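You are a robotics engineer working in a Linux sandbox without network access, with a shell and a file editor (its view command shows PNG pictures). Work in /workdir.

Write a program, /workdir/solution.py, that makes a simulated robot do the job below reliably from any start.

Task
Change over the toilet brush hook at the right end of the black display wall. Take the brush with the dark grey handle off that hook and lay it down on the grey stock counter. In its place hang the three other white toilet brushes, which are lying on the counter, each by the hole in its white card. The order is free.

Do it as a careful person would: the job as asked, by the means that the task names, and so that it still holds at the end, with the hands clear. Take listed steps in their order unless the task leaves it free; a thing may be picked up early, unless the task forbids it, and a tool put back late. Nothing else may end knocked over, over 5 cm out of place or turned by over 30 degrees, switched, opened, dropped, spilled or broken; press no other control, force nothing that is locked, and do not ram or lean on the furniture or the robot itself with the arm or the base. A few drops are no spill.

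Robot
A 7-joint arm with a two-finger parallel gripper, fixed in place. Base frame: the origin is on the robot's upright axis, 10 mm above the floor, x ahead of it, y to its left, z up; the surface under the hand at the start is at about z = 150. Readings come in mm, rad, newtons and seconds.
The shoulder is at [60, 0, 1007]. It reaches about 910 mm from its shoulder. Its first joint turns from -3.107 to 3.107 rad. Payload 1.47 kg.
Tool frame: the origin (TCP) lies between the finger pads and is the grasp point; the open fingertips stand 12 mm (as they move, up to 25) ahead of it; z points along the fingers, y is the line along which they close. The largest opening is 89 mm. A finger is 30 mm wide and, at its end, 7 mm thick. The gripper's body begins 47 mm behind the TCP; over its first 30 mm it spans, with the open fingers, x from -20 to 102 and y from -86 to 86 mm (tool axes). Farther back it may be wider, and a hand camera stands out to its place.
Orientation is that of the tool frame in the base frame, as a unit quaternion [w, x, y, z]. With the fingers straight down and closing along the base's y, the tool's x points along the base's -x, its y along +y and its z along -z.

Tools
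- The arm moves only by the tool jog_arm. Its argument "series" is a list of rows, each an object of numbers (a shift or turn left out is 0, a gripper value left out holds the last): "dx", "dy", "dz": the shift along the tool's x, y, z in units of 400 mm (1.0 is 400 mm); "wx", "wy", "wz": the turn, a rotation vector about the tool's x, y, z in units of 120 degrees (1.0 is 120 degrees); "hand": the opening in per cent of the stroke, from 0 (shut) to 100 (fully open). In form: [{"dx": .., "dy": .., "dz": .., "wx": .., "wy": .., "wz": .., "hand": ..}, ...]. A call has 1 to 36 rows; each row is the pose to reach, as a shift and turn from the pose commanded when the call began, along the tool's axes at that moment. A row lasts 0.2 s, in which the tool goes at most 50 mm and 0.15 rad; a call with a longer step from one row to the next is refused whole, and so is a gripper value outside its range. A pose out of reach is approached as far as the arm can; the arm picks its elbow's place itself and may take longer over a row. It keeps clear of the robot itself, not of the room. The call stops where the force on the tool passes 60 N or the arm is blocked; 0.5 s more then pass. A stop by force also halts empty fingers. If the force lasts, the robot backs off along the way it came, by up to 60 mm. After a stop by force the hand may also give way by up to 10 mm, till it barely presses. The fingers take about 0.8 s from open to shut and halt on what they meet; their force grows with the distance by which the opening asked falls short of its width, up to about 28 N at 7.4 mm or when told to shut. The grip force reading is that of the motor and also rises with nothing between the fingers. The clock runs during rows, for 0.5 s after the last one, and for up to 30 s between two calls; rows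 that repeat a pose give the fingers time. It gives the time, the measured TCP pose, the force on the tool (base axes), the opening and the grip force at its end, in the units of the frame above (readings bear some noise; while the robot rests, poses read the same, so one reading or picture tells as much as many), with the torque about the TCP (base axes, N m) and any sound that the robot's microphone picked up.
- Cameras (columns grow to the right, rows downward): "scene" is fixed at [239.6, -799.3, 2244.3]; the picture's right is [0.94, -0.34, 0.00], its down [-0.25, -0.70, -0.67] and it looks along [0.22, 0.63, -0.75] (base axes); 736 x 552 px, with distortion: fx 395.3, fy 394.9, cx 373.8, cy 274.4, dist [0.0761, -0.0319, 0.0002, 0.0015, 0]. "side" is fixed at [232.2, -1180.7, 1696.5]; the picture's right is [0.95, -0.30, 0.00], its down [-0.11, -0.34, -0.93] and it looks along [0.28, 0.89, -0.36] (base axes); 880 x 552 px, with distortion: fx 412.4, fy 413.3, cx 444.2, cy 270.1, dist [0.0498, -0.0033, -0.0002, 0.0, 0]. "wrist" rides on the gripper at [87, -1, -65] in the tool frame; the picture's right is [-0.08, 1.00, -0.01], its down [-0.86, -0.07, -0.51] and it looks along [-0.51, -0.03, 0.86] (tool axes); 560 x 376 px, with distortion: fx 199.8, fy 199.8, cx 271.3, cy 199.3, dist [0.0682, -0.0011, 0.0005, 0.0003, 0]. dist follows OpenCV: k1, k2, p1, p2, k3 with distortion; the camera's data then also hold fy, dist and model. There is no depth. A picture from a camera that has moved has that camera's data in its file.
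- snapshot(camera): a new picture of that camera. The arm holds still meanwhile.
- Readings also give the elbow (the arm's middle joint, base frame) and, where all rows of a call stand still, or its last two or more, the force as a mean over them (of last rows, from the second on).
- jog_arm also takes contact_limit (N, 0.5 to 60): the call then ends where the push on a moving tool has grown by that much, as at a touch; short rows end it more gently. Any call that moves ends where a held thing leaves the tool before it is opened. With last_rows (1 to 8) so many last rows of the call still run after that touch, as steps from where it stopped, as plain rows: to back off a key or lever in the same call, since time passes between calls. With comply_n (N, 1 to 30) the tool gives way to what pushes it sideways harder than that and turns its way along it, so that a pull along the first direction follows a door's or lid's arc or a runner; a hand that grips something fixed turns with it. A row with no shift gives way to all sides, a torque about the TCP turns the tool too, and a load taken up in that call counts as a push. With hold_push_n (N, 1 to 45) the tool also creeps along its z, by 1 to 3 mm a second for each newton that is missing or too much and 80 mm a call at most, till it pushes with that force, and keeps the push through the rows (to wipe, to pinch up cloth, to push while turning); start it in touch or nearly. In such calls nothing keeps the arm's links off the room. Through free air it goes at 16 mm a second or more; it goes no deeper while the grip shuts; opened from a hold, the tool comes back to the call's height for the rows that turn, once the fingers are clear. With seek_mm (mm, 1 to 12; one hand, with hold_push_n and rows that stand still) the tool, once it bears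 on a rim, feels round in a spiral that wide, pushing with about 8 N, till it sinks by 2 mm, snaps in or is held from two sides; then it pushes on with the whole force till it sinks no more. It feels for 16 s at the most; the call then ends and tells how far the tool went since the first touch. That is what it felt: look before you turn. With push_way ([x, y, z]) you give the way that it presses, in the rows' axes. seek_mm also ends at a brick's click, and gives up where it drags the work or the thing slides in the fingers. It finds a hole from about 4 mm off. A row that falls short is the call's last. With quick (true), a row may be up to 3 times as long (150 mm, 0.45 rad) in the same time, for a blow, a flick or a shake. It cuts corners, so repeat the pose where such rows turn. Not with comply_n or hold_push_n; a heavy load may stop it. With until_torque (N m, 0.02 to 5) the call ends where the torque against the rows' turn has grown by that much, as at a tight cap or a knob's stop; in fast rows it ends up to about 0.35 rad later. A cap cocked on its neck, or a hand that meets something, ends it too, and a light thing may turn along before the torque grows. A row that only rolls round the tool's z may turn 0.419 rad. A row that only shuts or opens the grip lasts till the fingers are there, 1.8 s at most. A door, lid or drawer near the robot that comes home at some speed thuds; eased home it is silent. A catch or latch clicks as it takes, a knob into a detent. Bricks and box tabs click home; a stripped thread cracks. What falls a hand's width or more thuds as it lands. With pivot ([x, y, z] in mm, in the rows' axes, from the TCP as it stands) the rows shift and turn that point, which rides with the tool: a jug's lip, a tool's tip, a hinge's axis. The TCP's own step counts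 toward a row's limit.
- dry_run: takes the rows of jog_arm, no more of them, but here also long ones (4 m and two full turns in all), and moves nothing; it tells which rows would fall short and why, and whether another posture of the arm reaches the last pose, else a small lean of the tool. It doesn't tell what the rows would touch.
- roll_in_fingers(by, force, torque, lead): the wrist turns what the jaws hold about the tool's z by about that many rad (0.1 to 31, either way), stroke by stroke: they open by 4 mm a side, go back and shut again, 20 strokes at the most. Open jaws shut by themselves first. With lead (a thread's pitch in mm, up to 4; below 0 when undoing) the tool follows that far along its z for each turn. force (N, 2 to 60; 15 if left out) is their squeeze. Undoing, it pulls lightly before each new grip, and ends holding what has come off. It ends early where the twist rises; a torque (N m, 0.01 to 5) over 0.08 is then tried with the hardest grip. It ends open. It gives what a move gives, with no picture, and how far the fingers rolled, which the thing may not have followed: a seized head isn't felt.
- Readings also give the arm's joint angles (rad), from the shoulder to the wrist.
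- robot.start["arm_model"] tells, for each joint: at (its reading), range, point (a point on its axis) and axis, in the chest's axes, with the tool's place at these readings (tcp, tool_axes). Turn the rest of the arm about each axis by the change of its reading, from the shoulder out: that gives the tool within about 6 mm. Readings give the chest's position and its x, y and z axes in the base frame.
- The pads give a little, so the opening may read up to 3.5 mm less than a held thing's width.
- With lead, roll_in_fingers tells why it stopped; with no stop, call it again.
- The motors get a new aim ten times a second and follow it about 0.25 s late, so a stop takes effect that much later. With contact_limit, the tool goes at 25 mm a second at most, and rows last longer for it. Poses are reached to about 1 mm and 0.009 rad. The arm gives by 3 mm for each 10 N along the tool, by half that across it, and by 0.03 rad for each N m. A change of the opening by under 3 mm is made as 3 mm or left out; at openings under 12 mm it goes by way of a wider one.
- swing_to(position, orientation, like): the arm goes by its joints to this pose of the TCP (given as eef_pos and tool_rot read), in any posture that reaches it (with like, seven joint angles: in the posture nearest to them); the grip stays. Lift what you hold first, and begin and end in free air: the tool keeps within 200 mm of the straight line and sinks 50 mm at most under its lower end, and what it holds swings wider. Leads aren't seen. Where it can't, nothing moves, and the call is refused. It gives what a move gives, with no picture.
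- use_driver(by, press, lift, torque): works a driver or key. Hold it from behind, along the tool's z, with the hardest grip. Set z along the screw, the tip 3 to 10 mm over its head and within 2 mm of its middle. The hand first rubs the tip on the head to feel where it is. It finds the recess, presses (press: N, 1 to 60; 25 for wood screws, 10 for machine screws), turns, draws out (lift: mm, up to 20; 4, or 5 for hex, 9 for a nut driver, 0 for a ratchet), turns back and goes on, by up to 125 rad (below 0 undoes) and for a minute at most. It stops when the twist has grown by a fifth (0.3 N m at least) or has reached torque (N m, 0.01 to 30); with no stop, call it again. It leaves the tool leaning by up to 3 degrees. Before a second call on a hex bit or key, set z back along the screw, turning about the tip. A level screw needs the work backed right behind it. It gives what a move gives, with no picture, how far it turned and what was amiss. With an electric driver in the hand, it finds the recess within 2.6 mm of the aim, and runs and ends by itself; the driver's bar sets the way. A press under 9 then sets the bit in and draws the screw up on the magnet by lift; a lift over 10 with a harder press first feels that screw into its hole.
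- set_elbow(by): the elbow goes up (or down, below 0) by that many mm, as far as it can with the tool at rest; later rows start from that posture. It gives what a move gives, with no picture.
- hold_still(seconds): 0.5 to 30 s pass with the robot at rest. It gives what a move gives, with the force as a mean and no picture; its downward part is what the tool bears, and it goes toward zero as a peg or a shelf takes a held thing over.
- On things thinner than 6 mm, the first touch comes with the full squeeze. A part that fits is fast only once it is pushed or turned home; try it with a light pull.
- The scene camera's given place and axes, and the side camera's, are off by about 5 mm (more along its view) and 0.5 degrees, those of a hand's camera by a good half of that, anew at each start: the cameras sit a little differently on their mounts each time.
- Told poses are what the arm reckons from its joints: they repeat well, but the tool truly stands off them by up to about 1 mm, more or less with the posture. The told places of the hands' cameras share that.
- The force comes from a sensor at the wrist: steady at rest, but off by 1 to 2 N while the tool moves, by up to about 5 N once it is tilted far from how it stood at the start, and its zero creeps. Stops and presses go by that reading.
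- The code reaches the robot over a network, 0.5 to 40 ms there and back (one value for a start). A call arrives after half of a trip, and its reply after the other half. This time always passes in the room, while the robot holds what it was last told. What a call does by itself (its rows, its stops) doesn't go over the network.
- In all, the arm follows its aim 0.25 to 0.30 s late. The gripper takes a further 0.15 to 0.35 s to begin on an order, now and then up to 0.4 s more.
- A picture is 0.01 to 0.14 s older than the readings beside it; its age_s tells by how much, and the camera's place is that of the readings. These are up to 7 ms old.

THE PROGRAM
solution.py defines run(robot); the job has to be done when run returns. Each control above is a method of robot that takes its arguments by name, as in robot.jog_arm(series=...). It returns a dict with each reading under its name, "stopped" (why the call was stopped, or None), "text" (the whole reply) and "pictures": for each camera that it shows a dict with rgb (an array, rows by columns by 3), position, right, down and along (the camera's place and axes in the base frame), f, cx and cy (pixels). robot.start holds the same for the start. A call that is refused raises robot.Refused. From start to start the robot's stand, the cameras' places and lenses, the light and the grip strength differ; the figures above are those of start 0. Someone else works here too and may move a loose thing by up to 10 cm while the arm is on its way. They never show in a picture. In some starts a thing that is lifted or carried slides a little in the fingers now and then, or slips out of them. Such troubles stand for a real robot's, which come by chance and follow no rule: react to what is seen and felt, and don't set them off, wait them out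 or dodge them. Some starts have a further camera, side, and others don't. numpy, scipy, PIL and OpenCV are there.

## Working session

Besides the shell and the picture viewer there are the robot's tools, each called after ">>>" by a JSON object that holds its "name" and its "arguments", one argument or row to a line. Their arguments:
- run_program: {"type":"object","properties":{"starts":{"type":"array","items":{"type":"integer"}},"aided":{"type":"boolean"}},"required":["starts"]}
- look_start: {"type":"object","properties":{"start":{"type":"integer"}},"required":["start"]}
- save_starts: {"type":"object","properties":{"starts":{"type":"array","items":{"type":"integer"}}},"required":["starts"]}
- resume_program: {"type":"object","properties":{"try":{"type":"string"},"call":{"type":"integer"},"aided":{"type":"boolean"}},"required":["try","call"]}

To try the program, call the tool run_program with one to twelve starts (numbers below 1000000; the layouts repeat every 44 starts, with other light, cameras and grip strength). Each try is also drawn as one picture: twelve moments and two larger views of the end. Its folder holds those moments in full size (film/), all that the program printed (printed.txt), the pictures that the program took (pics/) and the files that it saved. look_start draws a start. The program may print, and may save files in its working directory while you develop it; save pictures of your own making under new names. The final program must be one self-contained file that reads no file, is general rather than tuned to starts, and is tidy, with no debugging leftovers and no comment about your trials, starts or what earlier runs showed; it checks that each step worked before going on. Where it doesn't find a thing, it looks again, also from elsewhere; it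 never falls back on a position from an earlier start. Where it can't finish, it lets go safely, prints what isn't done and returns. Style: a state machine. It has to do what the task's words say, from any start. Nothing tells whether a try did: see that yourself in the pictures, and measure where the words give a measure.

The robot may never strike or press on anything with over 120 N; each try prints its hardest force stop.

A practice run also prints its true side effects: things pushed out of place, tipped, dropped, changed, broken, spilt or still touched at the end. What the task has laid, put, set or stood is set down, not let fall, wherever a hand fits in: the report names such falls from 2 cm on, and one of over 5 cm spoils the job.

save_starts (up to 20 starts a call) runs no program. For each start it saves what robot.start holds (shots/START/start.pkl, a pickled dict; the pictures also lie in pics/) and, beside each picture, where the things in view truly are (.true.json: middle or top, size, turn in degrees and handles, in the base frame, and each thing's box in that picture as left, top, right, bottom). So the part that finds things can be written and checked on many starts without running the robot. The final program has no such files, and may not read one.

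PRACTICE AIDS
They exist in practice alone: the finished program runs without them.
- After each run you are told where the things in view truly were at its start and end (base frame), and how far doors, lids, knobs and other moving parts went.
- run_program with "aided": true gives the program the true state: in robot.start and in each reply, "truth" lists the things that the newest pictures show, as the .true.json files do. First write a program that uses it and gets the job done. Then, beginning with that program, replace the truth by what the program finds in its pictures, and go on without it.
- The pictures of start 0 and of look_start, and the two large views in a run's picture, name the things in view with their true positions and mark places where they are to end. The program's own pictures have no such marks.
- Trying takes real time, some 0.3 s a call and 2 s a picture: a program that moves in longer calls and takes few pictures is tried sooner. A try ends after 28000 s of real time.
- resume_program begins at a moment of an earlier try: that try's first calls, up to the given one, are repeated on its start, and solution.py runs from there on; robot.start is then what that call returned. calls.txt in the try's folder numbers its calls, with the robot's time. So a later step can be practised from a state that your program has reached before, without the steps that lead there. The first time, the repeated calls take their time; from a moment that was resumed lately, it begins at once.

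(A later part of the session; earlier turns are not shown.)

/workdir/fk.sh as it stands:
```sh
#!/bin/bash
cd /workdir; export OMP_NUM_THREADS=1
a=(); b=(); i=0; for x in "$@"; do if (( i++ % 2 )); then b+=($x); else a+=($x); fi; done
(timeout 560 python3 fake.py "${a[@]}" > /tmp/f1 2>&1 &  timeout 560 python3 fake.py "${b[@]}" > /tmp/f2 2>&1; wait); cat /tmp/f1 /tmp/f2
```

```bash
cd /workdir && ./fk.sh 0 6 19 37 | cut -c1-150; python3 - <<'E'
import glob,re,numpy as np
for r in sorted(glob.glob('runs/0[234]3_*/log.txt')+glob.glob('runs/039*/log.txt')):
    L=[];
    for l in open(r):
        if l.startswith('== SURVEY') or l.startswith('== PICK'): L.append([])
        if l.startswith('  lying'): L[-1].append([float(x) for x in re.findall(r'-?[\d.]+',l)[:2]])
    L=[np.array(x) for x in L if x]
    print(r[5:-8],[int(np.linalg.norm(b[:,None]-a,axis=2).min(1).max()) for a,b in zip(L,L[1:])][:6],end='; ')
E
```

```text
#0 hung 3 swing 14 jog 14 strain 4.2 calls 313 pics 79 path 71 vias 14 cpu 23 0/44/-2 0/0/6 0/44/-2 -10/-10/6 0/40/-2 []
#19 hung 3 swing 14 jog 14 strain 3.3 calls 316 pics 79 path 71 vias 15 cpu 24 0/40/-2 0/0/6 0/40/-2 -15/-15/6 0/40/-2 []
     VIA 2 lack 0 off 0.74 [ 8. 52.] [-1.44 -0.07  0.    2.1   0.88  0.67 -1.33] [ 0.3  -0.85  0.    2.48 -2.06  1.4   1.72]
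#6 hung 3 swing 9 jog 12 strain 3.8 calls 303 pics 79 path 78 vias 12 cpu 32 0/44/-2 0/0/6 0/44/-2 0/0/6 0/44/-2 [' 10. 15.', ' 10. 15.', ' 10. 15.']
     !swing clearance 9 CHECK_HOOK k 5 box 6 sphere 14 [-166.  -63. -252.] 9 call 286
#37 hung 3 swing -3 jog -3 strain 1.2 calls 354 pics 79 path 84 vias 23 cpu 28 0/48/12 0/0/6 0/48/12 0/0/6 0/44/-2 []
       TIGHT jog -3 [-0.74 -0.43  0.    2.48  1.17  0.67 -1.59] None
     !swing clearance -3 HANG k 0 box 2 sphere 18 [ 160. -558. -569.] 22 call 119
     !swing clearance 2 HANG k 0 box 2 sphere 18 [ 166. -551. -542.] 16 call 120
     !swing clearance 9 HANG k 0 box 2 sphere 18 [ 160. -564. -531.] 22 call 121
     !swing clearance 9 CHECK_HOOK k 8 box 6 sphere 14 [-167.  -57. -229.] 9 call 320
023_start136 [0, 0, 0, 171]; 023_start138 [0, 0, 168, 29, 0, 214]; 023_start146 [0, 1, 0, 195]; 023_start147 [0, 0, 0, 199]; 023_start149 [0, 0, 0, 189]; 023_start152 [0, 0, 124, 0, 206]; 023_start154 [0, 0, 205, 0, 155]; 023_start163 [0, 0, 0, 196]; 033_start136 [0, 117, 0, 0, 174]; 033_start177 [0, 1, 0, 169]; 033_start178 [0, 0, 0, 139]; 033_start181 [0, 0, 145, 0, 246]; 033_start184 [0, 0, 0, 154]; 033_start186 [0, 0, 0, 193]; 033_start192 [0, 0, 240, 0, 165, 156]; 033_start201 [0, 0, 244, 0, 226]; 033_start205 [0, 0, 167, 0, 1, 135]; 033_start209 [0, 0, 0, 207]; 033_start213 [0, 0, 0]; 033_start214 [0, 0, 0, 162]; 039_start136 [0, 0, 0, 176]; 039_start15 [0, 0, 204, 0, 195]; 039_start184 [0, 0, 176, 0, 158]; 039_start209 [0, 0, 146, 0, 216]; 039_start214 [2, 0, 4, 3, 4, 4]; 039_start6 [0, 42, 0, 238, 71, 52]; 043_start214 [0, 0, 101, 0, 203, 13]; 043_start224 [0, 0, 284, 0, 184]; 043_start225 [236, 1, 198, 1, 232]; 043_start226 [0, 0, 141, 0, 211]; 043_start230 [0, 0, 191, 0, 203]; 043_start237 [0, 0, 196, 0, 173]; 043_start239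 [1, 0, 237, 0, 182]; 043_start252 [0, 0, 252, 0, 204]; 043_start256 [0, 0, 175, 0, 185]; 043_start257 [0, 0, 149, 0, 202]; 043_start258 [0, 0, 0, 169]; 043_start6 [0, 0, 165, 0, 183]; 
```

```bash
cd /workdir && ls && cat mk.sh && cat sm.sh && wc -l parts/*.py && diff -r parts parts_043
```

```text
__pycache__
base.py
cam.py
crop.py
dev.py
e1.py
e2.py
ed.py
ex1.py
ex10.py
ex11.py
ex12.py
ex13.py
ex14.py
ex15.py
ex16.py
ex17.py
ex18.py
ex19.py
ex2.py
ex20.py
ex3.py
ex4.py
ex5.py
ex6.py
ex7.py
ex8.py
ex9.py
exlib.py
exm.sh
exx.py
fake.py
fix28.pkl
fk.sh
hd.sh
lg.sh
mk.sh
mont.py
parts
parts_012
parts_013
parts_016
parts_023
parts_023b
parts_033
parts_039
parts_043
pics
reach.py
rows.py
runs
shots
sm.sh
sol_012.py
solution.py
start0
stats.py
t1.py
t10.py
t11.py
t12.py
t13.py
t14.py
t15.py
t16.py
t17.py
t18.py
t19.py
t2.py
t20.py
t21.py
t22.py
t23.py
t24.py
t25.py
t26.py
t27.py
t28.py
t29.py
t3.py
t30.py
t31.py
t32.py
t33.py
t34.py
t35.py
t36.py
t37.py
t38.py
t39.py
t4.py
t40.py
t5.py
t6.py
t7.py
t8.py
t9.py
v
#!/bin/bash
cd /workdir
if [ "$1" = final ]; then cat parts/*.py | grep -v '#DBG' > solution.py; else cat parts/*.py > solution.py; fi
python3 -m py_compile solution.py && wc -l solution.py
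#!/bin/bash
# summary of anomalies
for r in /workdir/runs/$1*; do echo "## $(basename $r) $(grep '^==' $r/log.txt | awk '{printf "%s ", substr($2,1,1) tolower(substr($2,2,1))}')"
grep 'OFF\|SHORT\|REFUSED\|MISS\|TIGHT\|^[A-Z_]*: ' $r/log.txt | sed 's/  */ /g' | cut -c1-170; done
   76 parts/a_geom.py
  125 parts/b_kin.py
  149 parts/c_arm.py
  141 parts/d_view.py
   81 parts/e_fit.py
  182 parts/f_find.py
  735 parts/g_job.py
 1489 total
diff -r parts/e_fit.py parts_043/e_fit.py
29,30c29,30
< def find_edges(view, image, outline, pose, search, rising):
<     """Look across each edge, up to search mm, for where the image drops outwards; a rise counts by a share."""
---
> def find_edges(view, image, outline, pose, search):
>     """Look across each edge, up to search mm, for the place where the image drops outwards."""
42,43c42
<     drop = np.maximum(drop, -rising * drop)
<     crests = drop * (drop == ndimage.maximum_filter1d(drop, 3, axis=1))
---
>     crests = np.maximum(drop, 0) * (drop == ndimage.maximum_filter1d(drop, 3, axis=1))
53c52
< def fit_outline(sights, pose, spread, searches, tolerance, rising=0.0):
---
> def fit_outline(sights, pose, spread, searches, tolerance):
67c66
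<         edges = [find_edges(*sight, pose.nudged(change * spread), search, rising) for sight in sights]
---
>         edges = [find_edges(*sight, pose.nudged(change * spread), search) for sight in sights]
diff -r parts/f_find.py parts_043/f_find.py
26,30c26,27
<     def fit(self, views, guesses, spread, shaft_only=False, in_hand=False):
<         """The pose near one of the guesses that suits the views best, and how well they bear it out (0 to 1).
< 
<         In the hand a brush may be darker than what is behind it, and the first guess is much the likeliest.
<         """
---
>     def fit(self, views, guesses, spread, shaft_only=False):
>         """The pose near one of the guesses that suits the views best, and how well they bear it out (0 to 1)."""
40,43c37,40
<         starts = [(guesses[0], (3, 1.5, 1), 0.12 * in_hand)] + [(guess, (12, 6, 3, 1.5, 1), 0) for guess in guesses]
<         best, most, merit = None, None, -1
<         for guess, searches, bonus in starts:
<             pose, hits = fit_outline(sights, guess * middle, spread, searches, 1.2, 0.8 * in_hand)
---
>         starts = [(guesses[0], (3, 1.5, 1))] + [(guess, (12, 6, 3, 1.5, 1)) for guess in guesses]
>         best, most = None, [-1]
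>         for guess, searches in starts:
>             pose, hits = fit_outline(sights, guess * middle, spread, searches, 1.2)
46,47c43,44
<             if np.mean(shares) > merit + 0.02:
<                 best, most, merit = pose * middle.inverse(), shares, np.mean(shares) + bonus
---
>             if sum(shares) > sum(most) + 0.05:
>                 best, most = pose * middle.inverse(), shares
51c48
<         return best, (min(most) + np.mean(most)) / 2
---
>         return best, (min(most) + sum(most) / len(most)) / 2
diff -r parts/g_job.py parts_043/g_job.py
88c88
< EYE_PLAY = 3.7                          # this lift puts the wire in the middle of a hanging brush's eye
---
> EYE_PLAY = 4                            # this lift puts the wire in the middle of the old brush's eye
259a260,263
> 
>         def eye_in_hand():
>             return self.fit_held(self.view_of_held())[0](OLD_BRUSH.hole)
> 
276c280
<             depth = self.depth()
---
>             depth, before = self.depth(), eye_in_hand()
278c282
<             if not self.draw(IN_FRONT + 5) or self.has_swung(16):
---
>             if not self.draw(IN_FRONT + 5) or np.linalg.norm(eye_in_hand() - before) > 16:
362c366
<         card_seen = self.see_held() > 1
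---
>         card_seen = self.see_held()
525c529,534
<     def fit_held(self, view, shaft_only):
---
>     def view_of_held(self):
>         if not self.gripping():
>             raise Trouble("the brush slipped out")
>         return self.eyes.hand()
> 
>     def fit_held(self, view, shaft_only=False):
534c543
<         pose, share = self.kind.fit([view], guesses, spread, shaft_only, in_hand=True)
---
>         pose, share = self.kind.fit([view], guesses, spread, shaft_only)
539,545c548,552
<         """Note how the brush sits in the fingers now; tell how many of its parts showed that."""
<         if not self.gripping():
<             raise Trouble("the brush slipped out")
<         view = self.eyes.hand()
<         in_sight = len(self.kind.parts_in_sight([view], view.tool * self.held))
<         for parts in (in_sight, 1) if in_sight > 1 else (1,):
<             held, share = self.fit_held(view, parts == 1)
---
>         """Note how the brush sits in the fingers now; tell whether more than its shaft showed that."""
>         view = self.view_of_held()
>         whole = len(self.kind.parts_in_sight([view], view.tool * self.held)) > 1
>         for shaft_only in (False, True) if whole else (True,):
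>             held, share = self.fit_held(view, shaft_only)
548,557c555,556
<                 return parts
<         return 0
< 
<     def has_swung(self, least):
<         """Tell whether the held brush's hole has moved that far in the hand. A smaller change is not noted."""
<         kind, before = self.kind, self.held
<         if self.see_held() and np.linalg.norm(self.held(kind.hole) - before(kind.hole)) < least:
<             self.hold(kind, before)
<             return False
<         return True
---
>                 return not shaft_only
>         return False
589,590c588
<         free = arm.line(tool(IN_FRONT - 3), 5, contact_limit=6)
<         if not (free and self.see_held() > 1 and arm.line(tool(IN_FRONT), 5)):
---
>         if not (arm.line(tool(IN_FRONT - 3), 5, contact_limit=6) and self.see_held() and arm.line(tool(IN_FRONT), 5)):
593a592
>             hole = self.held(kind.hole)
595c594
<             if self.has_swung(11) or not free:
---
>             if not (self.see_held() and free and np.linalg.norm(self.held(kind.hole) - hole) < 8):
602c601
<         """Turn the threaded brush upright, feel for the wire, and slide the brush clear of it to its place."""
---
>         """Slide the threaded brush to its place, turning it upright, and lower it till the hook bears it."""
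604,617c603,605
<         poses = [self.on_hook(kind, THREADED + share * (min(SLOTS) - THREADED), (1 - share) * attitude)
<                  for share in np.linspace(0, 1, 20)]
<         arm.follow([pose * self.held.inverse() for pose in poses], contact_limit=10)
<         print("  upright", arm.reading["stopped"], arm.reading["force"], show(arm.pose * self.held * Pose(kind.hole, UPRIGHT.T)))  #DBG
<         self.settle()
<         if slot > min(SLOTS):
<             arm.line(arm.pose.shifted(EYE_PLAY * EZ), 1)
<             self.draw(slot)
<             print("  slid", arm.reading["stopped"], arm.reading["force"], show(arm.pose * self.held * Pose(kind.hole, UPRIGHT.T)))  #DBG
<             self.settle()
< 
<     def settle(self):
<         """Lower the threaded brush till the hook bears it."""
<         arm = self.arm
---
>         arm.follow([self.on_hook(kind, THREADED + share * (slot - THREADED), (1 - share) * attitude) * self.held.inverse()
>                     for share in np.linspace(0, 1, 24)], contact_limit=10)
>         print("  slid", arm.reading["stopped"], arm.reading["force"], show(arm.pose * self.held * Pose(kind.hole, UPRIGHT.T)))  #DBG
622c610
<                 print("  borne", arm.reading["force"], self.hook.inverse()((arm.pose * self.held)(self.kind.hole)).round(1))  #DBG
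---
>                 print("  borne", arm.reading["force"], self.hook.inverse()((arm.pose * self.held)(kind.hole)).round(1))  #DBG
```

```bash
cd /workdir && cat parts/g_job.py
```

```text
# ---------------------------------------------------------------- looking around

class Eyes:
    """Takes pictures, and carries the hand camera to where they are taken."""

    SHIFTS = [np.zeros(3)] + [size * way for size in (-90, -50, -20, 20, 50, 90) for way in np.eye(3)]
    TURNS = list(itertools.product((0, -10, 10, -20, 20), repeat=2))

    def __init__(self, robot, arm):
        self.robot, self.arm = robot, arm
        self.fix = Pose()
        self.latest = View(robot.start["pictures"]["wrist"], tool=arm.pose, opening=arm.width)
        self.mount = arm.pose.inverse()(self.latest.pose.p)
        self.count, self.tag = 0, ""  #DBG

    def scene(self):
        return View(self.robot.snapshot(camera="scene")["pictures"]["scene"])

    def hand(self):
        picture = self.robot.snapshot(camera="wrist")["pictures"]["wrist"]
        self.latest = View(picture, self.fix, self.arm.pose, self.arm.width)
        import pickle; self.count += 1; pickle.dump({"pictures": {"wrist": picture}, "pose": (self.arm.reading["eef_pos"], self.arm.reading["tool_rot"]), "q": self.arm.joints, "opening": self.arm.width, "fix": (self.fix.p, self.fix.R)}, open(f"w{self.count:03d}.pkl", "wb")); print(f"  pic {self.count}")  #DBG
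        return self.latest

    def would_see(self, points):
        """Whether all these points, given in the tool frame, are in the hand camera's sight."""
        return self.latest.read(self.latest.grey, self.latest.tool([points]))[1].all()

    def tour(self, frame, stops, subject, stray):
        """Pictures of the subject's points from near each stop (camera place, heading, tilt) in a frame."""
        views = []
        for place, heading, tilt in stops:
            place = place + self.arm.dice.uniform(-stray, stray, 3)
            choices = []
            for left, up in self.TURNS:
                R = frame.R @ facing(rad(heading + left), rad(tilt + up))
                for shift in self.SHIFTS:
                    pose = Pose(frame(place + shift) - R @ self.mount, R)
                    if self.would_see(pose.inverse()(frame(subject))):
                        pose.note = (shift, left, up)  #DBG
                        choices.append((np.linalg.norm(shift) / 25 + math.hypot(left, up) / 20, [pose], pose))
            pose = self.arm.easiest(choices, roaming=True)
            if not pose or pose.note[0].any() or any(pose.note[1:]): print("  stop changed", place, pose and pose.note)  #DBG
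            if pose:
                self.arm.travel(pose)
                views.append(self.hand())
        if len(views) < min(2, len(stops)):
            raise Trouble("the camera cannot be brought into place")
        return views


# ---------------------------------------------------------------- the job

class State(enum.Enum):
    SURVEY = enum.auto()
    FIND_OLD = enum.auto()
    UNHOOK = enum.auto()
    LAY_DOWN = enum.auto()
    MEASURE_HOOK = enum.auto()
    PICK = enum.auto()
    HANG = enum.auto()
    CHECK_HOOK = enum.auto()
    CHECK_COUNTER = enum.auto()
    FINISH = enum.auto()


# Tours of the hand camera: its stops (place, heading, tilt), and points that it has to see.
# They are laid out round the middle of the counter's brushes, the hook's bend and the old brush's shaft.
CALIBRATION_TOUR = [((-40, 20, 330), 0, 40), ((-70, 150, 330), 90, -5)], [(0, 0, 0)]
COUNTER_TOUR = [((-110, 20, 380), -90, 25), ((-20, -70, 380), -80, 38), ((70, 100, 370), -70, 35)], [(0, 0, 0)]
WIDE_TOUR = [((80, -60, 400), -70, 30), ((-20, 190, 380), -80, 35), ((-150, -120, 400), -90, 35)], [(0, 0, 0)]
WALL_TOUR = ([((-140, 260, 580), 55, 114), ((-270, 170, 610), 45, 111), ((-200, 280, 710), 45, 100)],
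             [(0, 640, 480), (0, 640, 740)])
HOOK_TOUR = ([((-160, -76, 25), 0, 105), ((-145, -128, -22), 10, 118), ((-175, -92, -95), 0, 128)],
             [(-25, 3, 15), (40, 0, -5)])
SHAFT_TOUR = [((-170, -140, -30), 12, 120), ((-210, -20, -40), 0, 125)], [(0, 0, 15), (0, 0, -60)]

UPRIGHT = np.array([EZ, EY, -EX]).T     # a hanging brush's axes in the hook's frame
# Ways (cost, turn) to hold a brush at the hook's tip. Leaning by half the tip's rise suits the hole
# best; another lean or some twist may leave the wrist more room.
ATTITUDES = [(abs(13 - lean) / 3 + twist / 8, np.radians((0, lean, twist)))
             for lean in (13, 16, 10, 7) for twist in (0, 5, 10, 15)]
SLOTS = (130, 82, 34)                   # where the new brushes go, behind the hook's bend
IN_FRONT = -45                          # a new brush there is just clear of the tip
BESIDE = np.array([-15, -105, 0])       # from there to where it waits
EYE_PLAY = 3.7                          # this lift puts the wire in the middle of a hanging brush's eye
THREADED = 20                           # a brush there is safely on the hook
HOVER = 120                             # a brush this far above the counter is clear of the things on it
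JAWS = 40                               # the opening for going round a shaft
FINGERTIPS = np.array([(x, y, fingertip_reach(19)) for x in (-15, 15) for y in (-15, 15)])      # round a shaft
PLAN_HALF, PLAN_CELL = 480, 1.5         # the size and the step of the counter's plan
LIKELY = 0.5                            # the least support for a fit where a thing is expected
SURE = 0.72                             # and where it is searched for

# How far a guessed pose may be off: three shifts, three turns.
LYING = (15, 15, 2, 0.1, 0.02, 0.1)
PROPPED = (15, 15, 12, 0.3, 0.08, 0.1)
HANGING = (8, 8, 8, 0, 0.03, 0.03)
HUNG = (3, 8, 8, 0.2, 0.05, 0.05)
HELD = (15, 2, 4, 0.2, 0.15, 0.03)


def grasp(x, tilt, depth):
    """The tool's pose in a brush's frame.

    The tapered shaft is pinched where it leaves the pads towards the hole: at x, depth behind the fingertips.
    """
    R = facing(0, tilt)
    return Pose(x * EX - R @ (15, 0, FINGERTIPS[0, 2] - depth), R)


def bite(grip):
    """How far the fingertips reach past the shaft's axis."""
    return -grip(FINGERTIPS)[:, 2].min()


class Pickup:
    """A way to take a lying brush, as tool poses in its frame.

    The counter lets the fingertips only just past the shaft's axis. Rocking the closed hand from the
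    first tilt to a greater one, while the brush's head rests on the counter, gives a deeper hold.
    """

    BITE = 9.5

    def __init__(self, x, first, last):
        depth = self.BITE / math.cos(first) - 30 * max(0.0, math.tan(first))
        self.close, self.hold = grasp(x, first, depth), grasp(x, last, depth)
        # The brush's card rises meanwhile, so the hand turns somewhat farther than the hold does.
        tilts = np.linspace(first, last + 0.14 * (last - first), 13)[1:] if last > first else ()
        grips = [grasp(x, tilt, depth) for tilt in tilts]
        self.rocking = [grip.shifted((bite(grip) - self.BITE + 1) * EZ) for grip in grips]
        self.end = (self.rocking or [self.close])[-1]
        self.stations = [self.close, self.end, self.end.shifted(HOVER * EZ)] if self.rocking else [self.close]


class Job:
    """The state machine. Each state's method does one step, checks it and returns the next state."""

    PATIENCE = 6        # failures of one state, counted anew after each brush that is hung
    MOST_STEPS = 70
    MOST_SHIFTS = 7

    def __init__(self, robot):
        self.robot = robot
        self.arm = Arm(robot)
        self.eyes = Eyes(robot, self.arm)
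        self.state = State.SURVEY
        self.failures = collections.Counter()
        self.counter = None         # frame on the counter's top amid the brushes, x to the wall
        self.plan = None            # a grid of points at its height
        self.top = None             # which of them lie on its top
        self.counter_views = []     # pictures of the counter, kept while the hand stays there
        self.vacated = None         # where the held brush lay
        self.hook = None            # frame at the hook's bend
        self.hook_measured = False
        self.pickups = {}           # for each kind of new brush, the (cost, Pickup) that reach the hook
        self.flops = []             # the last tool pose of each pickup that failed
        self.old_pose = None        # where the old brush was last known to be
        self.old_off = False
        self.old_lies = False
        self.shifts = 0             # how often a new brush was moved only to take it anew
        self.kind = None            # the kind of brush in the hand
        self.held = None            # its pose in the tool frame
        self.hung = {}              # the kind of brush at each taken place along the hook

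    def run(self):
        steps = {State.SURVEY: self.survey, State.FIND_OLD: self.find_old, State.UNHOOK: self.unhook,
                 State.LAY_DOWN: self.lay_down, State.MEASURE_HOOK: self.measure_hook,
                 State.PICK: self.pick, State.HANG: self.hang,
                 State.CHECK_HOOK: self.check_hook, State.CHECK_COUNTER: self.check_counter}
        for _ in range(self.MOST_STEPS):
            if self.state is State.FINISH:
                break
            print("==", self.state.name, self.arm.reading["time"])  #DBG
            try:
                self.state = steps[self.state]()
            except (Trouble, self.robot.Refused) as trouble:
                print(f"{self.state.name}: {trouble}")
                self.failures[self.state] += 1
                self.state = self.next_step() if self.failures[self.state] < self.PATIENCE else State.FINISH
        self.finish()

    def next_step(self):
        if self.kind and not self.gripping():
            self.hold(None)
        if self.kind:
            return State.LAY_DOWN
        if self.counter is None:
            return State.SURVEY
        if not self.old_off:
            return State.FIND_OLD
        if not self.hook_measured:
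            return State.MEASURE_HOOK
        return State.PICK if len(self.hung) < len(SLOTS) else State.CHECK_COUNTER

    # ------------------------------------------------------------ states

    def survey(self):
        """Find the counter by the brushes on it, and calibrate the hand camera on its top."""
        shoulder = self.arm.body.shoulder
        views = [self.eyes.scene()]
        if self.failures[State.SURVEY]:
            stops = [((200, 0, 330), heading, 45) for heading in (-100, -50, 0)]
            views += self.eyes.tour(Pose(shoulder), stops, [(200, 0, -100)], self.stray)
        worktop = np.r_[shoulder[:2], 905]
        spots = [(pose((-70, 0, -SHAFT_HEIGHT)), score) for view in views
                 for pose, score in spot_lying(view, worktop, 1050)]
        if not spots:
            raise Trouble("no brushes are seen")
        places, scores = map(np.array, zip(*spots))
        groups = (np.linalg.norm(places - places[:, None], axis=2) < 220) * scores ** 4
        middle = np.average(places, axis=0, weights=groups[groups.sum(axis=1).argmax()])
        bearing = math.atan2(*(middle - shoulder)[1::-1])
        counter = level(middle, bearing + (room_heading(views) - bearing) % rad(90))
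        self.furnish(counter)
        self.arm.grip(JAWS)
        views = self.eyes.tour(counter, *COUNTER_TOUR, self.stray)
        views += self.eyes.tour(counter, *CALIBRATION_TOUR, self.stray)
        self.eyes.fix, middle[2] = calibrate(views, middle)
        counter = level(middle, bearing + (room_heading(views) - bearing) % rad(90))
        if not find_lying(views[:3], counter, LYING):
            raise Trouble("no brushes are seen on the counter")
        self.plan = counter(floor_plan(np.zeros(3), PLAN_HALF, PLAN_CELL))
        self.top = counter_top(views, self.plan)
        self.counter = counter
        print("counter", show(counter))  #DBG
        return self.next_step()

    def find_old(self):
        """Find the dark-handled brush that hangs farthest to the right, and the hook through its eye."""
        room = Pose(self.arm.body.shoulder, self.counter.R)
        views = self.eyes.tour(self.counter, *WALL_TOUR, self.stray)
        fits = [OLD_BRUSH.fit(views, [Pose(place, room.R @ UPRIGHT)], HANGING)
                for place, _ in spot_hanging(views, room, (280, -100, 300), (850, 520, 750))]
        print("hanging", [(show(p), round(s, 2)) for p, s in fits])  #DBG
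        poses = [pose for pose, share in fits if share > SURE]
        if not poses:
            raise Trouble("the brush with the dark grey handle is not seen")
        pose = min(poses, key=lambda pose: room.inverse()(pose.p)[1:].sum())
        eye = Pose(pose(OLD_BRUSH.hole + EYE_PLAY * EX), room.R)
        self.furnish(self.counter, eye * Pose(-25 * EX))
        views = self.eyes.tour(eye * Pose(-25 * EX), *HOOK_TOUR, self.stray / 2)
        views_of_shaft = self.eyes.tour(Pose(pose.p, room.R), *SHAFT_TOUR, self.stray)
        pose, share = OLD_BRUSH.fit(views_of_shaft, [pose], HANGING)
        eye = Pose(pose(OLD_BRUSH.hole + EYE_PLAY * EX), room.R)
        hook, tip_share = fit_hook(views, eye, range(-10, -140, -10), (8, 2, 3, 0.003, 0.003, 0.003))
        print("old", show(pose), round(share, 2), "eye", show(eye), "hook", show(hook), round(tip_share, 2))  #DBG
        if share < LIKELY or tip_share < 0.3:
            raise Trouble("the hook's tip is not seen")
        self.old_pose, self.hook = pose, hook
        self.furnish(self.counter, hook)
        return State.UNHOOK

    def unhook(self):
        """Take the old brush at its balance point and draw it off the hook."""
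        arm, pose = self.arm, self.old_pose
        choices = []
        for tilt, twist in itertools.product((30, 25, 20), (0, 8, 16)):
            grip = Pose(R=turn(rad(twist) * EX)) * grasp(OLD_BRUSH.balance + 3, rad(tilt), 11)
            choices.append(((30 - tilt + twist) / 4, [self.on_hook(OLD_BRUSH, IN_FRONT - 15) * grip], grip))
        grip = arm.easiest(choices)
        if not grip:
            raise Trouble("the old brush is out of reach")
        arm.grip(JAWS + 15)
        ready = pose * grip.shifted(80 * EZ)
        arm.travel(ready)
        again, share = OLD_BRUSH.fit([self.eyes.hand()], [pose], (8, 8, 1, 0, 0.003, 0.03))
        if share < LIKELY or np.linalg.norm(again.p - pose.p) > 5:
            raise Trouble("the old brush has moved")
        try:
            self.take(OLD_BRUSH, pose, grip)
            arm.line(arm.pose.shifted(EYE_PLAY * EZ), 1)
            depth = self.depth()
            print("  depth", depth, show(arm.pose * self.held))  #DBG
            if not self.draw(IN_FRONT + 5) or self.has_swung(16):
                if self.gripping():
                    self.draw(depth)
                raise Trouble("the old brush does not come off the hook")
            self.draw(IN_FRONT - 15)
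        except Trouble:
            self.let_go(JAWS)
            arm.line(arm.pose.shifted(self.hook.R @ (-50, 0, 0)), 10)
            raise
        self.old_off = True
        arm.line(self.aside(arm.pose, arm.joints))
        return self.next_step()

    def lay_down(self):
        """Lay the held brush on a bare part of the counter."""
< truncated lines 293-476 >
            self.arm.line(self.arm.within_reach(self.arm.pose.shifted(height * EZ)), pace)

    def take(self, kind, pose, grip):
        """Go round a brush's shaft and close on it."""
        self.arm.line(self.arm.within_reach(pose * grip.shifted(35 * EZ)))
        self.arm.line(pose * grip, 3, contact_limit=6)
        if not self.arm.at(pose * grip):
            raise Trouble("the fingers do not get round the shaft")
        self.arm.grip(0)
        print("  grip", self.arm.width, self.arm.reading["force"], self.arm.reading["gripper_force"])  #DBG
        if not self.gripping():
            raise Trouble("the fingers did not close on the shaft")
        self.hold(kind, self.arm.pose.inverse() * pose)

    def set_down(self, place, highest):
        """Carry the held brush over a place on the counter, and lay it there."""
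        self.arm.travel(self.arm.within_reach((place * self.held.inverse()).shifted(HOVER * EZ)))
        self.see_held()
        if self.arm.body.posture(place * self.held.inverse())[1] > 2 * Arm.STRAIN:
            raise Trouble("the brush has shifted in the fingers, and its place is out of reach")
        self.lower(place * self.held.inverse(), highest)

    def lower(self, tool, highest):
        """Sink till the brush is borne, with the fingertips at most highest above the counter, and let go."""
        arm = self.arm
        bottom = tool.shifted((self.counter.p[2] - tool(FINGERTIPS)[:, 2].min()) * EZ)
        arm.line(arm.within_reach(bottom.shifted((highest + 25) * EZ)))
        for _ in range(3):
            arm.line(bottom.shifted(-10 * EZ), 2, contact_limit=2.5)
            height = arm.pose.p[2] - bottom.p[2]
            print("  laid at", round(height, 1), bool(arm.reading["stopped"]), arm.reading["force"])  #DBG
            if height < 16:
                break
        if self.gripping() and not -5 < height < highest:
            self.rise()
            raise Trouble("the brush does not come to rest on the counter's top")
        self.let_go(JAWS - 6)
        self.rise()

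    def see_old(self, views):
        """Tell whether the old brush lies on the counter near where it was laid."""
        shifts = sorted(itertools.product(range(-120, 121, 20), repeat=2), key=np.linalg.norm)
        guesses = [self.old_pose * Pose((x, y, 0)) for x, y in shifts]
        pose, share = OLD_BRUSH.fit(views, guesses, (10, 10, 4, 0, 0.03, 0.1))
        print("  old lies", show(pose), share)  #DBG
        self.old_lies = share > SURE
        return self.old_lies

    def fit_held(self, view, shaft_only):
        """How a picture shows the brush to sit in the fingers, and how well. The pads keep its shaft midway."""
        axis = self.held.R[:, 0]
        midway = Pose(self.held.p * (1, 0, 1), turn(np.cross(axis, unit(axis * (1, 0, 1)))) @ self.held.R)
        pinch = Pose(midway(self.kind.balance * EX))
        swings = (0, -10, 10, -20, 20) + ((-30, 30, -40, 40) if shaft_only else ())
        guesses = [view.tool * pinch * Pose(R=turn(rad(swing) * EY)) * pinch.inverse() * midway * Pose(slip * EX)
                   for swing in swings for slip in ((0,) if shaft_only else (0, -15, 15, -30))]
        spread = np.multiply(HELD, (1, 1, 1, self.kind is not OLD_BRUSH, 1, 1))
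        pose, share = self.kind.fit([view], guesses, spread, shaft_only, in_hand=True)
        new = view.tool.inverse() * pose; d = self.held.inverse() * new; print("  held", self.kind.shares, "hole", new(self.kind.hole).round(1), "d", d(self.kind.balance * EX).round(1) - self.kind.balance * EX, np.degrees(turn_vector(d.R)).round(1), self.arm.width)  #DBG
        return view.tool.inverse() * pose, share

    def see_held(self):
        """Note how the brush sits in the fingers now; tell how many of its parts showed that."""
        if not self.gripping():
            raise Trouble("the brush slipped out")
        view = self.eyes.hand()
        in_sight = len(self.kind.parts_in_sight([view], view.tool * self.held))
        for parts in (in_sight, 1) if in_sight > 1 else (1,):
            held, share = self.fit_held(view, parts == 1)
            if share > LIKELY:
                self.hold(self.kind, held)
                return parts
        return 0

    def has_swung(self, least):
        """Tell whether the held brush's hole has moved that far in the hand. A smaller change is not noted."""
        kind, before = self.kind, self.held
        if self.see_held() and np.linalg.norm(self.held(kind.hole) - before(kind.hole)) < least:
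            self.hold(kind, before)
            return False
        return True

    def on_wire(self, x):
        """The point of the hook's wire at x; beyond the tip the way levels off."""
        return self.hook((x, 0, np.interp(x, (1.5 * TIP[0], 0), (1.5 * TIP[2], 0))))

    def on_hook(self, kind, x, attitude=(0, 0, 0)):
        """The pose of a brush with its hole round the wire at x."""
        return Pose(self.on_wire(x), self.hook.R @ turn(attitude) @ UPRIGHT) * Pose(-kind.hole)

    def depth(self):
        """How far behind the hook's bend the held brush's hole is."""
        return self.hook.inverse()((self.arm.pose * self.held)(self.kind.hole))[0]

    def aside(self, front, joints):
        """From a tool pose and posture before the hook, the easiest pose to the right: there is room for a swing."""
        poses = [level(front.p + self.hook.R @ BESIDE, rad(yaw)) * Pose(R=front.R) for yaw in (-20, -10, 0, 10)]
        return min(poses, key=lambda pose: round(self.arm.body.posture(pose, like=joints)[1], 0))

    def draw(self, depth):
        """Shift the held brush along the wire to a depth; tell whether it went freely."""
        start, now = self.arm.pose, self.depth()
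        return self.arm.follow([start.shifted(self.on_wire(x) - self.on_wire(now))
                                for x in np.linspace(now, depth, 30)], contact_limit=10)

    def thread(self, attitude, offset):
        """One try at the hook's tip. A miss swings the brush in the fingers, which the camera sees."""
        arm, kind = self.arm, self.kind

        def tool(x):
            return self.on_hook(kind, x, attitude).shifted(offset) * self.held.inverse()

        free = arm.line(tool(IN_FRONT - 3), 5, contact_limit=6)
        if not (free and self.see_held() > 1 and arm.line(tool(IN_FRONT), 5)):
            raise Trouble("the card cannot be brought before the hook")
        for begin, end in ((IN_FRONT + 3, -8), (-6, THREADED)):
            print("  hole at", self.hook.inverse()((arm.pose * self.held)(kind.hole)).round(1), arm.reading["force"])  #DBG
            free = arm.follow([tool(x) for x in range(begin, end + 1, 2)], contact_limit=6)
            if self.has_swung(11) or not free:
                print("  MISS", arm.reading["stopped"])  #DBG
                self.draw(IN_FRONT - 5)
                return False
        return True

    def seat(self, slot, attitude):
        """Turn the threaded brush upright, feel for the wire, and slide the brush clear of it to its place."""
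        arm, kind = self.arm, self.kind
        poses = [self.on_hook(kind, THREADED + share * (min(SLOTS) - THREADED), (1 - share) * attitude)
                 for share in np.linspace(0, 1, 20)]
        arm.follow([pose * self.held.inverse() for pose in poses], contact_limit=10)
        print("  upright", arm.reading["stopped"], arm.reading["force"], show(arm.pose * self.held * Pose(kind.hole, UPRIGHT.T)))  #DBG
        self.settle()
        if slot > min(SLOTS):
            arm.line(arm.pose.shifted(EYE_PLAY * EZ), 1)
            self.draw(slot)
            print("  slid", arm.reading["stopped"], arm.reading["force"], show(arm.pose * self.held * Pose(kind.hole, UPRIGHT.T)))  #DBG
            self.settle()

    def settle(self):
        """Lower the threaded brush till the hook bears it."""
        arm = self.arm
        before = arm.feel()
        for _ in range(10):
            arm.line(arm.pose.shifted(-1.2 * EZ))
            if arm.reading["force"][2] - before[2] > 1.5:
                print("  borne", arm.reading["force"], self.hook.inverse()((arm.pose * self.held)(self.kind.hole)).round(1))  #DBG
                return
        raise Trouble("the hook does not bear the brush")

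    def pickups_for_hanging(self, kind):
        """Pickups, cheapest first, that reach the hook and leave the card's lower end in the camera's sight."""
        pickups = []
        for first, last in itertools.product((0, 20), (30, 35, 40, 44, 48)):
            lengths = [11, 20]      # of the card's part in sight: the least, and enough
            for shift in range(-2, 40, 2):
                pickup = Pickup(kind.balance + shift, rad(first), rad(last))
                shown = [x for x in lengths if self.eyes.would_see(
                    pickup.hold.inverse()([(x, y, kind.face * CARD_OFFSET) for y in (-42, 42)]))]
                if shown:
                    cost = (max(0, shift) / 7) ** 2 + first / 5 + abs(last - 44) / 8 + (20 - shown[-1]) / 3
                    pickups.append((cost + self.attitude_for(kind, pickup.hold, Arm.STRAIN - 1.5)[1], pickup))
                    lengths = lengths[len(shown):]
        pickups = sorted((way for way in pickups if way[0] < math.inf), key=lambda way: way[0])
        return [(cost - pickups[0][0], pickup) for cost, pickup in pickups]

    def attitude_for(self, kind, grip, most_strain):
        """The best way to bring a brush before the hook in this grasp, and its cost; (None, inf) out of reach."""
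        best = None, math.inf
        for extra, attitude in sorted(ATTITUDES, key=lambda way: way[0]):
            if extra < best[1]:
                strain = self.arm.body.posture(self.on_hook(kind, IN_FRONT, attitude) * grip)[1]
                if strain < most_strain and extra + 1.5 * strain < best[1]:
                    best = attitude, extra + 1.5 * strain
        return best

    def ways_to_take(self, kind, pose):
        """Choices of pickup for a lying brush. Those that failed or only serve to move it cost more each time."""
        ways = list(self.pickups[kind])
        for tilt, shift in itertools.product(range(-35, 36, 5), (6, -2, 14)) if self.shifts < self.MOST_SHIFTS else ():
            cost = 5 + 3 * self.shifts + abs(tilt) / 10 + abs(shift - 6) / 8
            ways.append((cost, Pickup(kind.balance + shift, rad(tilt), rad(tilt))))
        choices = []
        for cost, pickup in ways:
            cost += 4 * sum((pose * pickup.end).near(flop, 7, 0.05) for flop in self.flops)
            choices.append((cost, [pose * grip for grip in pickup.stations], (kind, pose, pickup)))
        return choices

    def free_place(self, views, vacated):
        """The pose on the counter at which the held brush has room and is within easy reach."""
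        kind, plan, cell, half = self.kind, self.plan, PLAN_CELL, PLAN_HALF
        bare = bare_counter(views, plan)[0]
        if vacated:
            for middle, radius in zip(vacated(kind.discs * (1, 1, 0)), kind.discs[:, 2]):
                bare |= np.linalg.norm((plan - middle)[..., :2], axis=2) < radius + 12
        bare &= self.top
        room = np.float32(ndimage.distance_transform_edt(bare) - ndimage.distance_transform_edt(~bare)) * cell
        now = self.held.inverse()
        if kind is OLD_BRUSH:
            ways = [((roll / 12) ** 2, roll, [now]) for roll in (0, -10, 10, -20, 20)]
        else:
            later = self.pickups[kind][:3] + [(20, Pickup(kind.balance, tilt, tilt)) for tilt in (-0.2, 0.2)]
            ways = [(cost, 0, [now] + pickup.stations) for cost, pickup in later]
        well_inside = ndimage.distance_transform_edt(self.top) * cell > 60
        spots = floor_plan(kind.height * EZ, half, cell)[::7, ::7][well_inside[::7, ::7]]
        choices = []
        for (cost, roll, grips), yaw in itertools.product(ways, range(0, 360, 5)):
            turned = Pose(R=turn(rad(yaw) * EZ) @ turn(rad(roll) * EX)) * Pose(-kind.balance * EX)
            discs = spots[:, None, :2] + turned(kind.discs * (1, 1, 0))[:, :2]
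            gaps = (sample(room, (discs + half) / cell) - kind.discs[:, 2]).min(axis=1)
            stretch = np.max([self.arm.body.stretch(self.counter * turned * grip, spots @ self.counter.R.T)
                              for grip in grips], axis=0)
            costs = cost + (np.maximum(0, 25 - gaps) / 8) ** 2 + (np.maximum(0, stretch - 590) / 30) ** 2
            costs[(gaps < -10) | (stretch > 643)] = math.inf
            if costs.min() < math.inf:
                place = self.counter * turned.shifted(spots[costs.argmin()])
                choices.append((costs.min(), [place * grip for grip in grips], place))
        place = self.arm.easiest(choices)
        im = np.uint8(np.dstack([views[0].read(views[0].grey, plan)[0] * .6 + 90 * bare] * 3)); [cv2.circle(im, tuple(np.int32((self.counter.inverse()(place(d * (1, 1, 0)))[:2] + half) / cell).tolist()), int(d[2] / cell), (0, 0, 255)) for d in kind.discs if place]; cv2.imwrite(f"map{self.eyes.count:03d}.png", im[::-1])  #DBG
        return place


def find_lying(views, counter, spread):
    """The new brushes that lie on the counter, each as (kind, pose)."""
    found = []
    tried = []  #DBG
    spots = sorted((spot for view in views for spot in spot_lying(view, counter.p, 560)), key=lambda s: -s[1])
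    for guess, _ in spots[:16]:
        if any(np.all(np.abs(pose.inverse()(guess.p)) < (120, 20, 40)) for _, pose in found):
            continue
        kind = CARD_DOWN if handle_shows(views, guess) else CARD_UP
        pose, share = kind.fit(views, [guess * Pose(x * EX) for x in (0, -15, 15)], spread)
        tried.append(kind.shares)  #DBG
        if share > SURE:
            found.append((kind, pose))
            print("  lying", kind is CARD_UP, show(pose), kind.shares, round(_, 2))  #DBG
    print("  tried", [min(t) for t in tried])  #DBG
    return found


def handle_shows(views, pose):
    """Whether a lying brush has its coloured handle on top of its card."""
    card = pose([[(x, y, 5) for x in range(70, 125, 5)] for y in range(-20, 21, 2)])
    ratios = []
    for view in views:
        pale, seen = view.read(view.pale, card)
        if seen.all():
            ratios.append(pale.mean(axis=1).min() / (pale.mean(axis=1).max() + 1))
    print("  handle", np.round(ratios, 2))  #DBG
    return bool(ratios) and np.median(ratios) < 0.6


TRUE = [Pose()]  #DBG
def show(P): P = TRUE[0].inverse() * P; return f"{P.p.round(1)} {np.degrees(Rotation.from_matrix(P.R @ UPRIGHT.T if P.R[2, 0] > .8 else P.R).as_euler('xyz')).round(1)}"  #DBG
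def run(robot):
    import builtins; log = open("log.txt", "w"); globals()["print"] = lambda *a: (builtins.print(*a, file=log, flush=True), len(a) == 1 and ": " in a[0] and builtins.print(a[0][:110]))  #DBG
    np.set_printoptions(precision=2, suppress=True, linewidth=200)  #DBG
    for o in robot.start.get("truth") or []:  #DBG
        if o["name"] == "brush hook": TRUE[0] = level(o["top"], rad(o["yaw"] + 90))  #DBG
    Job(robot).run()
```

```bash
cd /workdir && ./mk.sh && cp -r parts parts_044 && sed -n 290,480p parts/g_job.py
```

```text
1489 solution.py

    def lay_down(self):
        """Lay the held brush on a bare part of the counter."""
        kind = self.kind
        views, self.counter_views = self.counter_views, []
        vacated = self.vacated if views else None
        views = views or self.eyes.tour(self.counter, *COUNTER_TOUR, self.stray)
        self.see_held()
        place = (self.free_place(views, vacated)
                 or self.free_place(views + self.eyes.tour(self.counter, *WIDE_TOUR, self.stray), vacated)
                 or self.vacated)
        if not place:
            raise Trouble("there is no room on the counter")
        print("  place", show(place * Pose(kind.balance * EX)))  #DBG
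        self.set_down(place, 25)
        if kind is OLD_BRUSH:
            self.old_pose = level(place.p, place.yaw)
            if not self.see_old([self.eyes.hand()]):
                return State.CHECK_COUNTER
        return self.next_step()

    def measure_hook(self):
        """Measure the hook's tip closely, with the wrist posed much as it is for hanging."""
        views = self.eyes.tour(self.hook, *HOOK_TOUR, self.stray / 2)
        hook, share = fit_hook(views, Pose(self.hook.p, self.counter.R), (0, -10, 10, -20, 20),
                               (8, 4, 4, 0.003, 0.003, 0.003))
        print("hook", show(hook), round(share, 2))  #DBG
        for i in range(len(views)): print("   without", i, show(fit_hook(views[:i] + views[i + 1:], hook, (0,), (8, 4, 4, 0.003, 0.003, 0.003))[0]))  #DBG
        if share < LIKELY:
            raise Trouble("the hook's tip is not seen")
        self.hook, self.hook_measured = hook, True
        return self.next_step()

    def pick(self):
        """Pick up a new brush: to hang it, or else to lay it where it can be taken for hanging."""
        arm = self.arm
        arm.grip(JAWS)
        self.counter_views = self.eyes.tour(self.counter, *COUNTER_TOUR, self.stray)
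        brushes = find_lying(self.counter_views, self.counter, LYING)
        if not brushes:
            self.counter_views += self.eyes.tour(self.counter, *WIDE_TOUR, self.stray)
            brushes = find_lying(self.counter_views, self.counter, PROPPED)
        if not brushes:
            raise Trouble("no new brush is seen on the counter")
        self.pickups = self.pickups or {kind: self.pickups_for_hanging(kind) for kind in (CARD_UP, CARD_DOWN)}
        choice = arm.easiest([choice for brush in brushes for choice in self.ways_to_take(*brush)])
        if not choice:
            raise Trouble("no new brush is within reach")
        kind, pose, pickup = choice
        print("  take", kind is CARD_UP, show(pose), "/".join(str(round(v)) for v in [math.degrees(math.asin(g.R[0, 2])) for g in (pickup.close, pickup.hold)] + [pickup.close((15, 0, 15))[0] - kind.balance]), bool(pickup.rocking))  #DBG
        for move, height in ((arm.travel, HOVER), (arm.line, 40)):
            move(arm.within_reach((pose * pickup.close).shifted(height * EZ)))
            again, share = kind.fit([self.eyes.hand()], [pose], (5, 5, 0.5, 0.02, 0.004, 0.03))
            print("  again", show(again), round(share, 2))  #DBG
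            if share < LIKELY or np.linalg.norm(again.p - pose.p) > 5:
                self.rise()
                raise Trouble("the brush has moved")
            pose = again
        self.flops.append(pose * pickup.end)
        try:
            self.take(kind, pose, pickup.close)
            if pickup.rocking and not arm.follow([pose * grip for grip in pickup.rocking], contact_limit=12):
                raise Trouble("the hand meets something as it rocks")
            print("  rocked", arm.reading["force"], arm.at(pose * pickup.end), arm.joints, arm.body.clearance(arm.joints, False).round())  #DBG
        except Trouble:
            self.let_go(JAWS)
            raise
        finally:
            self.rise()
        self.vacated = pose
        self.shifts += not pickup.rocking
        self.hold(kind, pickup.hold.inverse())
        card_seen = self.see_held() > 1
        if abs(turn_vector((pickup.hold * self.held).R)[1]) > rad(20) or (pickup.rocking and not card_seen):
            self.lower(pose * pickup.end, 40)
            raise Trouble("the brush tips in the fingers")
        self.flops.pop()
        return State.HANG if pickup.rocking else State.LAY_DOWN

    def hang(self):
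        """Thread the held brush's hole over the hook's tip, slide it to its place and let it go."""
        arm, kind = self.arm, self.kind
        self.counter_views = []
        attitude = self.attitude_for(kind, self.held.inverse(), Arm.STRAIN + 1.5)[0]
        print("  attitude", attitude is None or np.degrees(attitude))  #DBG
        if attitude is None:
            raise Trouble("the hook is out of reach with this grasp")
        front = self.on_hook(kind, IN_FRONT, attitude) * self.held.inverse()
        joints = arm.body.posture(front)[0]
        arm.travel(self.aside(front, joints), like=joints)
        self.see_held()
        slot = max(set(SLOTS) - set(self.hung))
        try:
            offsets = ((0, 0, 0), (0, 0, 0), (0, 0, -3), (0, 0, 3), (0, 3, 0), (0, -3, 0))
            if not any(self.thread(attitude, self.hook.R @ offset) for offset in offsets):
                raise Trouble("the hole does not go over the hook")
            self.seat(slot, attitude)
        except Trouble:
            if self.gripping():
                self.hook_measured = False
                self.draw(IN_FRONT)
                arm.line(self.aside(arm.pose, arm.joints))
                raise
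        self.hung[slot] = kind
        self.failures.clear()
        away = self.hook.R @ (min(-45, IN_FRONT - self.depth()), 0, 35)
        self.let_go(JAWS)
        arm.line(arm.pose.shifted(away), 10)
        guesses = [self.on_hook(kind, slot, (0, rad(swing), 0)) for swing in (0, -4, 4)]
        pose, share = kind.fit([self.eyes.hand()], guesses, HUNG)
        hole = self.hook.inverse()(pose(kind.hole))
        print("  hangs", hole.round(1), kind.shares, show(pose))  #DBG
        if share < LIKELY or np.linalg.norm(hole[1:]) > 12 or len(self.hung) == len(SLOTS):
            return State.CHECK_HOOK
        return self.next_step()

    def check_hook(self):
        """Count from the side how many of the brushes that were let go do hang on the hook."""
        views = self.eyes.tour(self.counter, *WALL_TOUR, self.stray)
        shafts = []
        for x in range(0, SLOTS[0] + 40, 12):
            pose, share = CARD_UP.fit(views, [self.on_hook(CARD_UP, x)], HUNG, shaft_only=True)
            place = self.hook.inverse()(pose(CARD_UP.balance * EX))
            if share > LIKELY and abs(place[1]) < 20 and all(abs(place[0] - other) > 15 for other in shafts):
                print("  shaft", place.round(1), round(share, 2))  #DBG
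                shafts.append(place[0])
        if len(shafts) < len(self.hung):
            self.failures[self.state] += 1
            if self.failures[self.state] % 2:
                return State.CHECK_HOOK
            self.hung = dict(list(self.hung.items())[:len(shafts)])
        return self.next_step()

    def check_counter(self):
        """See that the old brush lies on the counter."""
        if not self.see_old(self.eyes.tour(self.counter, *COUNTER_TOUR, self.stray)):
            raise Trouble("the old brush is not seen on the counter")
        return State.FINISH if len(self.hung) == len(SLOTS) else self.next_step()

    def finish(self):
        """Put down whatever is still held, and tell what is left undone."""
        for yaw in (0, 180, 90, -90):
            if self.kind and self.gripping():
                try:
                    self.set_down(self.counter * level(self.kind.height * EZ, rad(yaw)) * Pose(-self.kind.balance * EX), 60)
                except (Trouble, self.robot.Refused) as trouble:
                    print(f"FINISH: {trouble}")
        undone = [text for done, text in (
            (self.old_off, "the brush with the dark grey handle has not been taken off the hook"),
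            (self.old_lies, "the brush with the dark grey handle is not seen lying on the counter"),
            (len(self.hung) == len(SLOTS), f"only {len(self.hung)} of the {len(SLOTS)} new brushes hang on the hook"),
            (not self.gripping(), "a brush is still in the hand")) if not done]
        print("Not done: " + "; ".join(undone) if undone else "Done: the hook is changed over.")

    # ------------------------------------------------------------ shared steps

    @property
    def stray(self):
        """Each new attempt at a state looks from somewhere else."""
        return min(40, 15 * self.failures[self.state])

    def furnish(self, counter, hook=None):
        """Tell the arm what to keep off: the counter, the walls, the hook and the goods to its left."""
        far, body = 2000, self.arm.body
        body.walls = [(counter, (330, -far, -far), (far, far, far)), (counter, (200, 170, -far), (far, far, far))]
        body.goods = [(counter, (-290, -far, -far), (far, 170, 40)), (counter, (-far, -far, -far), (far, far, -70))]
        if hook:
            body.walls += [(hook, (85, 105, -90), (far, far, far)), (hook, (-60, 270, -far), (far, far, far)),
                           (hook, (-far, -12, -far), (-255, far, -475))]
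            body.goods += [(hook, (-20, -10, -10), (far, 10, 150)), (hook, (8, -45, -450), (far, 45, 0))]
        else:
            body.goods += [(counter, (-40, 560, 290), (far, far, far)), (counter, (-far, 605, -far), (-240, far, 280))]

    def gripping(self):
        return 12 < self.arm.width < 26

    def hold(self, kind, held=None):
        self.kind, self.held = kind, held
        self.arm.body.load = np.c_[held(kind.discs * (1, 1, 0)), kind.discs[:, 2]] if kind else np.zeros((0, 4))

    def let_go(self, opening):
        self.arm.grip(opening)
        self.hold(None)

    def rise(self):
        """Go straight up from the counter."""
        for height, pace in ((35, 8), (HOVER - 35, 20)):
            self.arm.line(self.arm.within_reach(self.arm.pose.shifted(height * EZ)), pace)

    def take(self, kind, pose, grip):
        """Go round a brush's shaft and close on it."""
```

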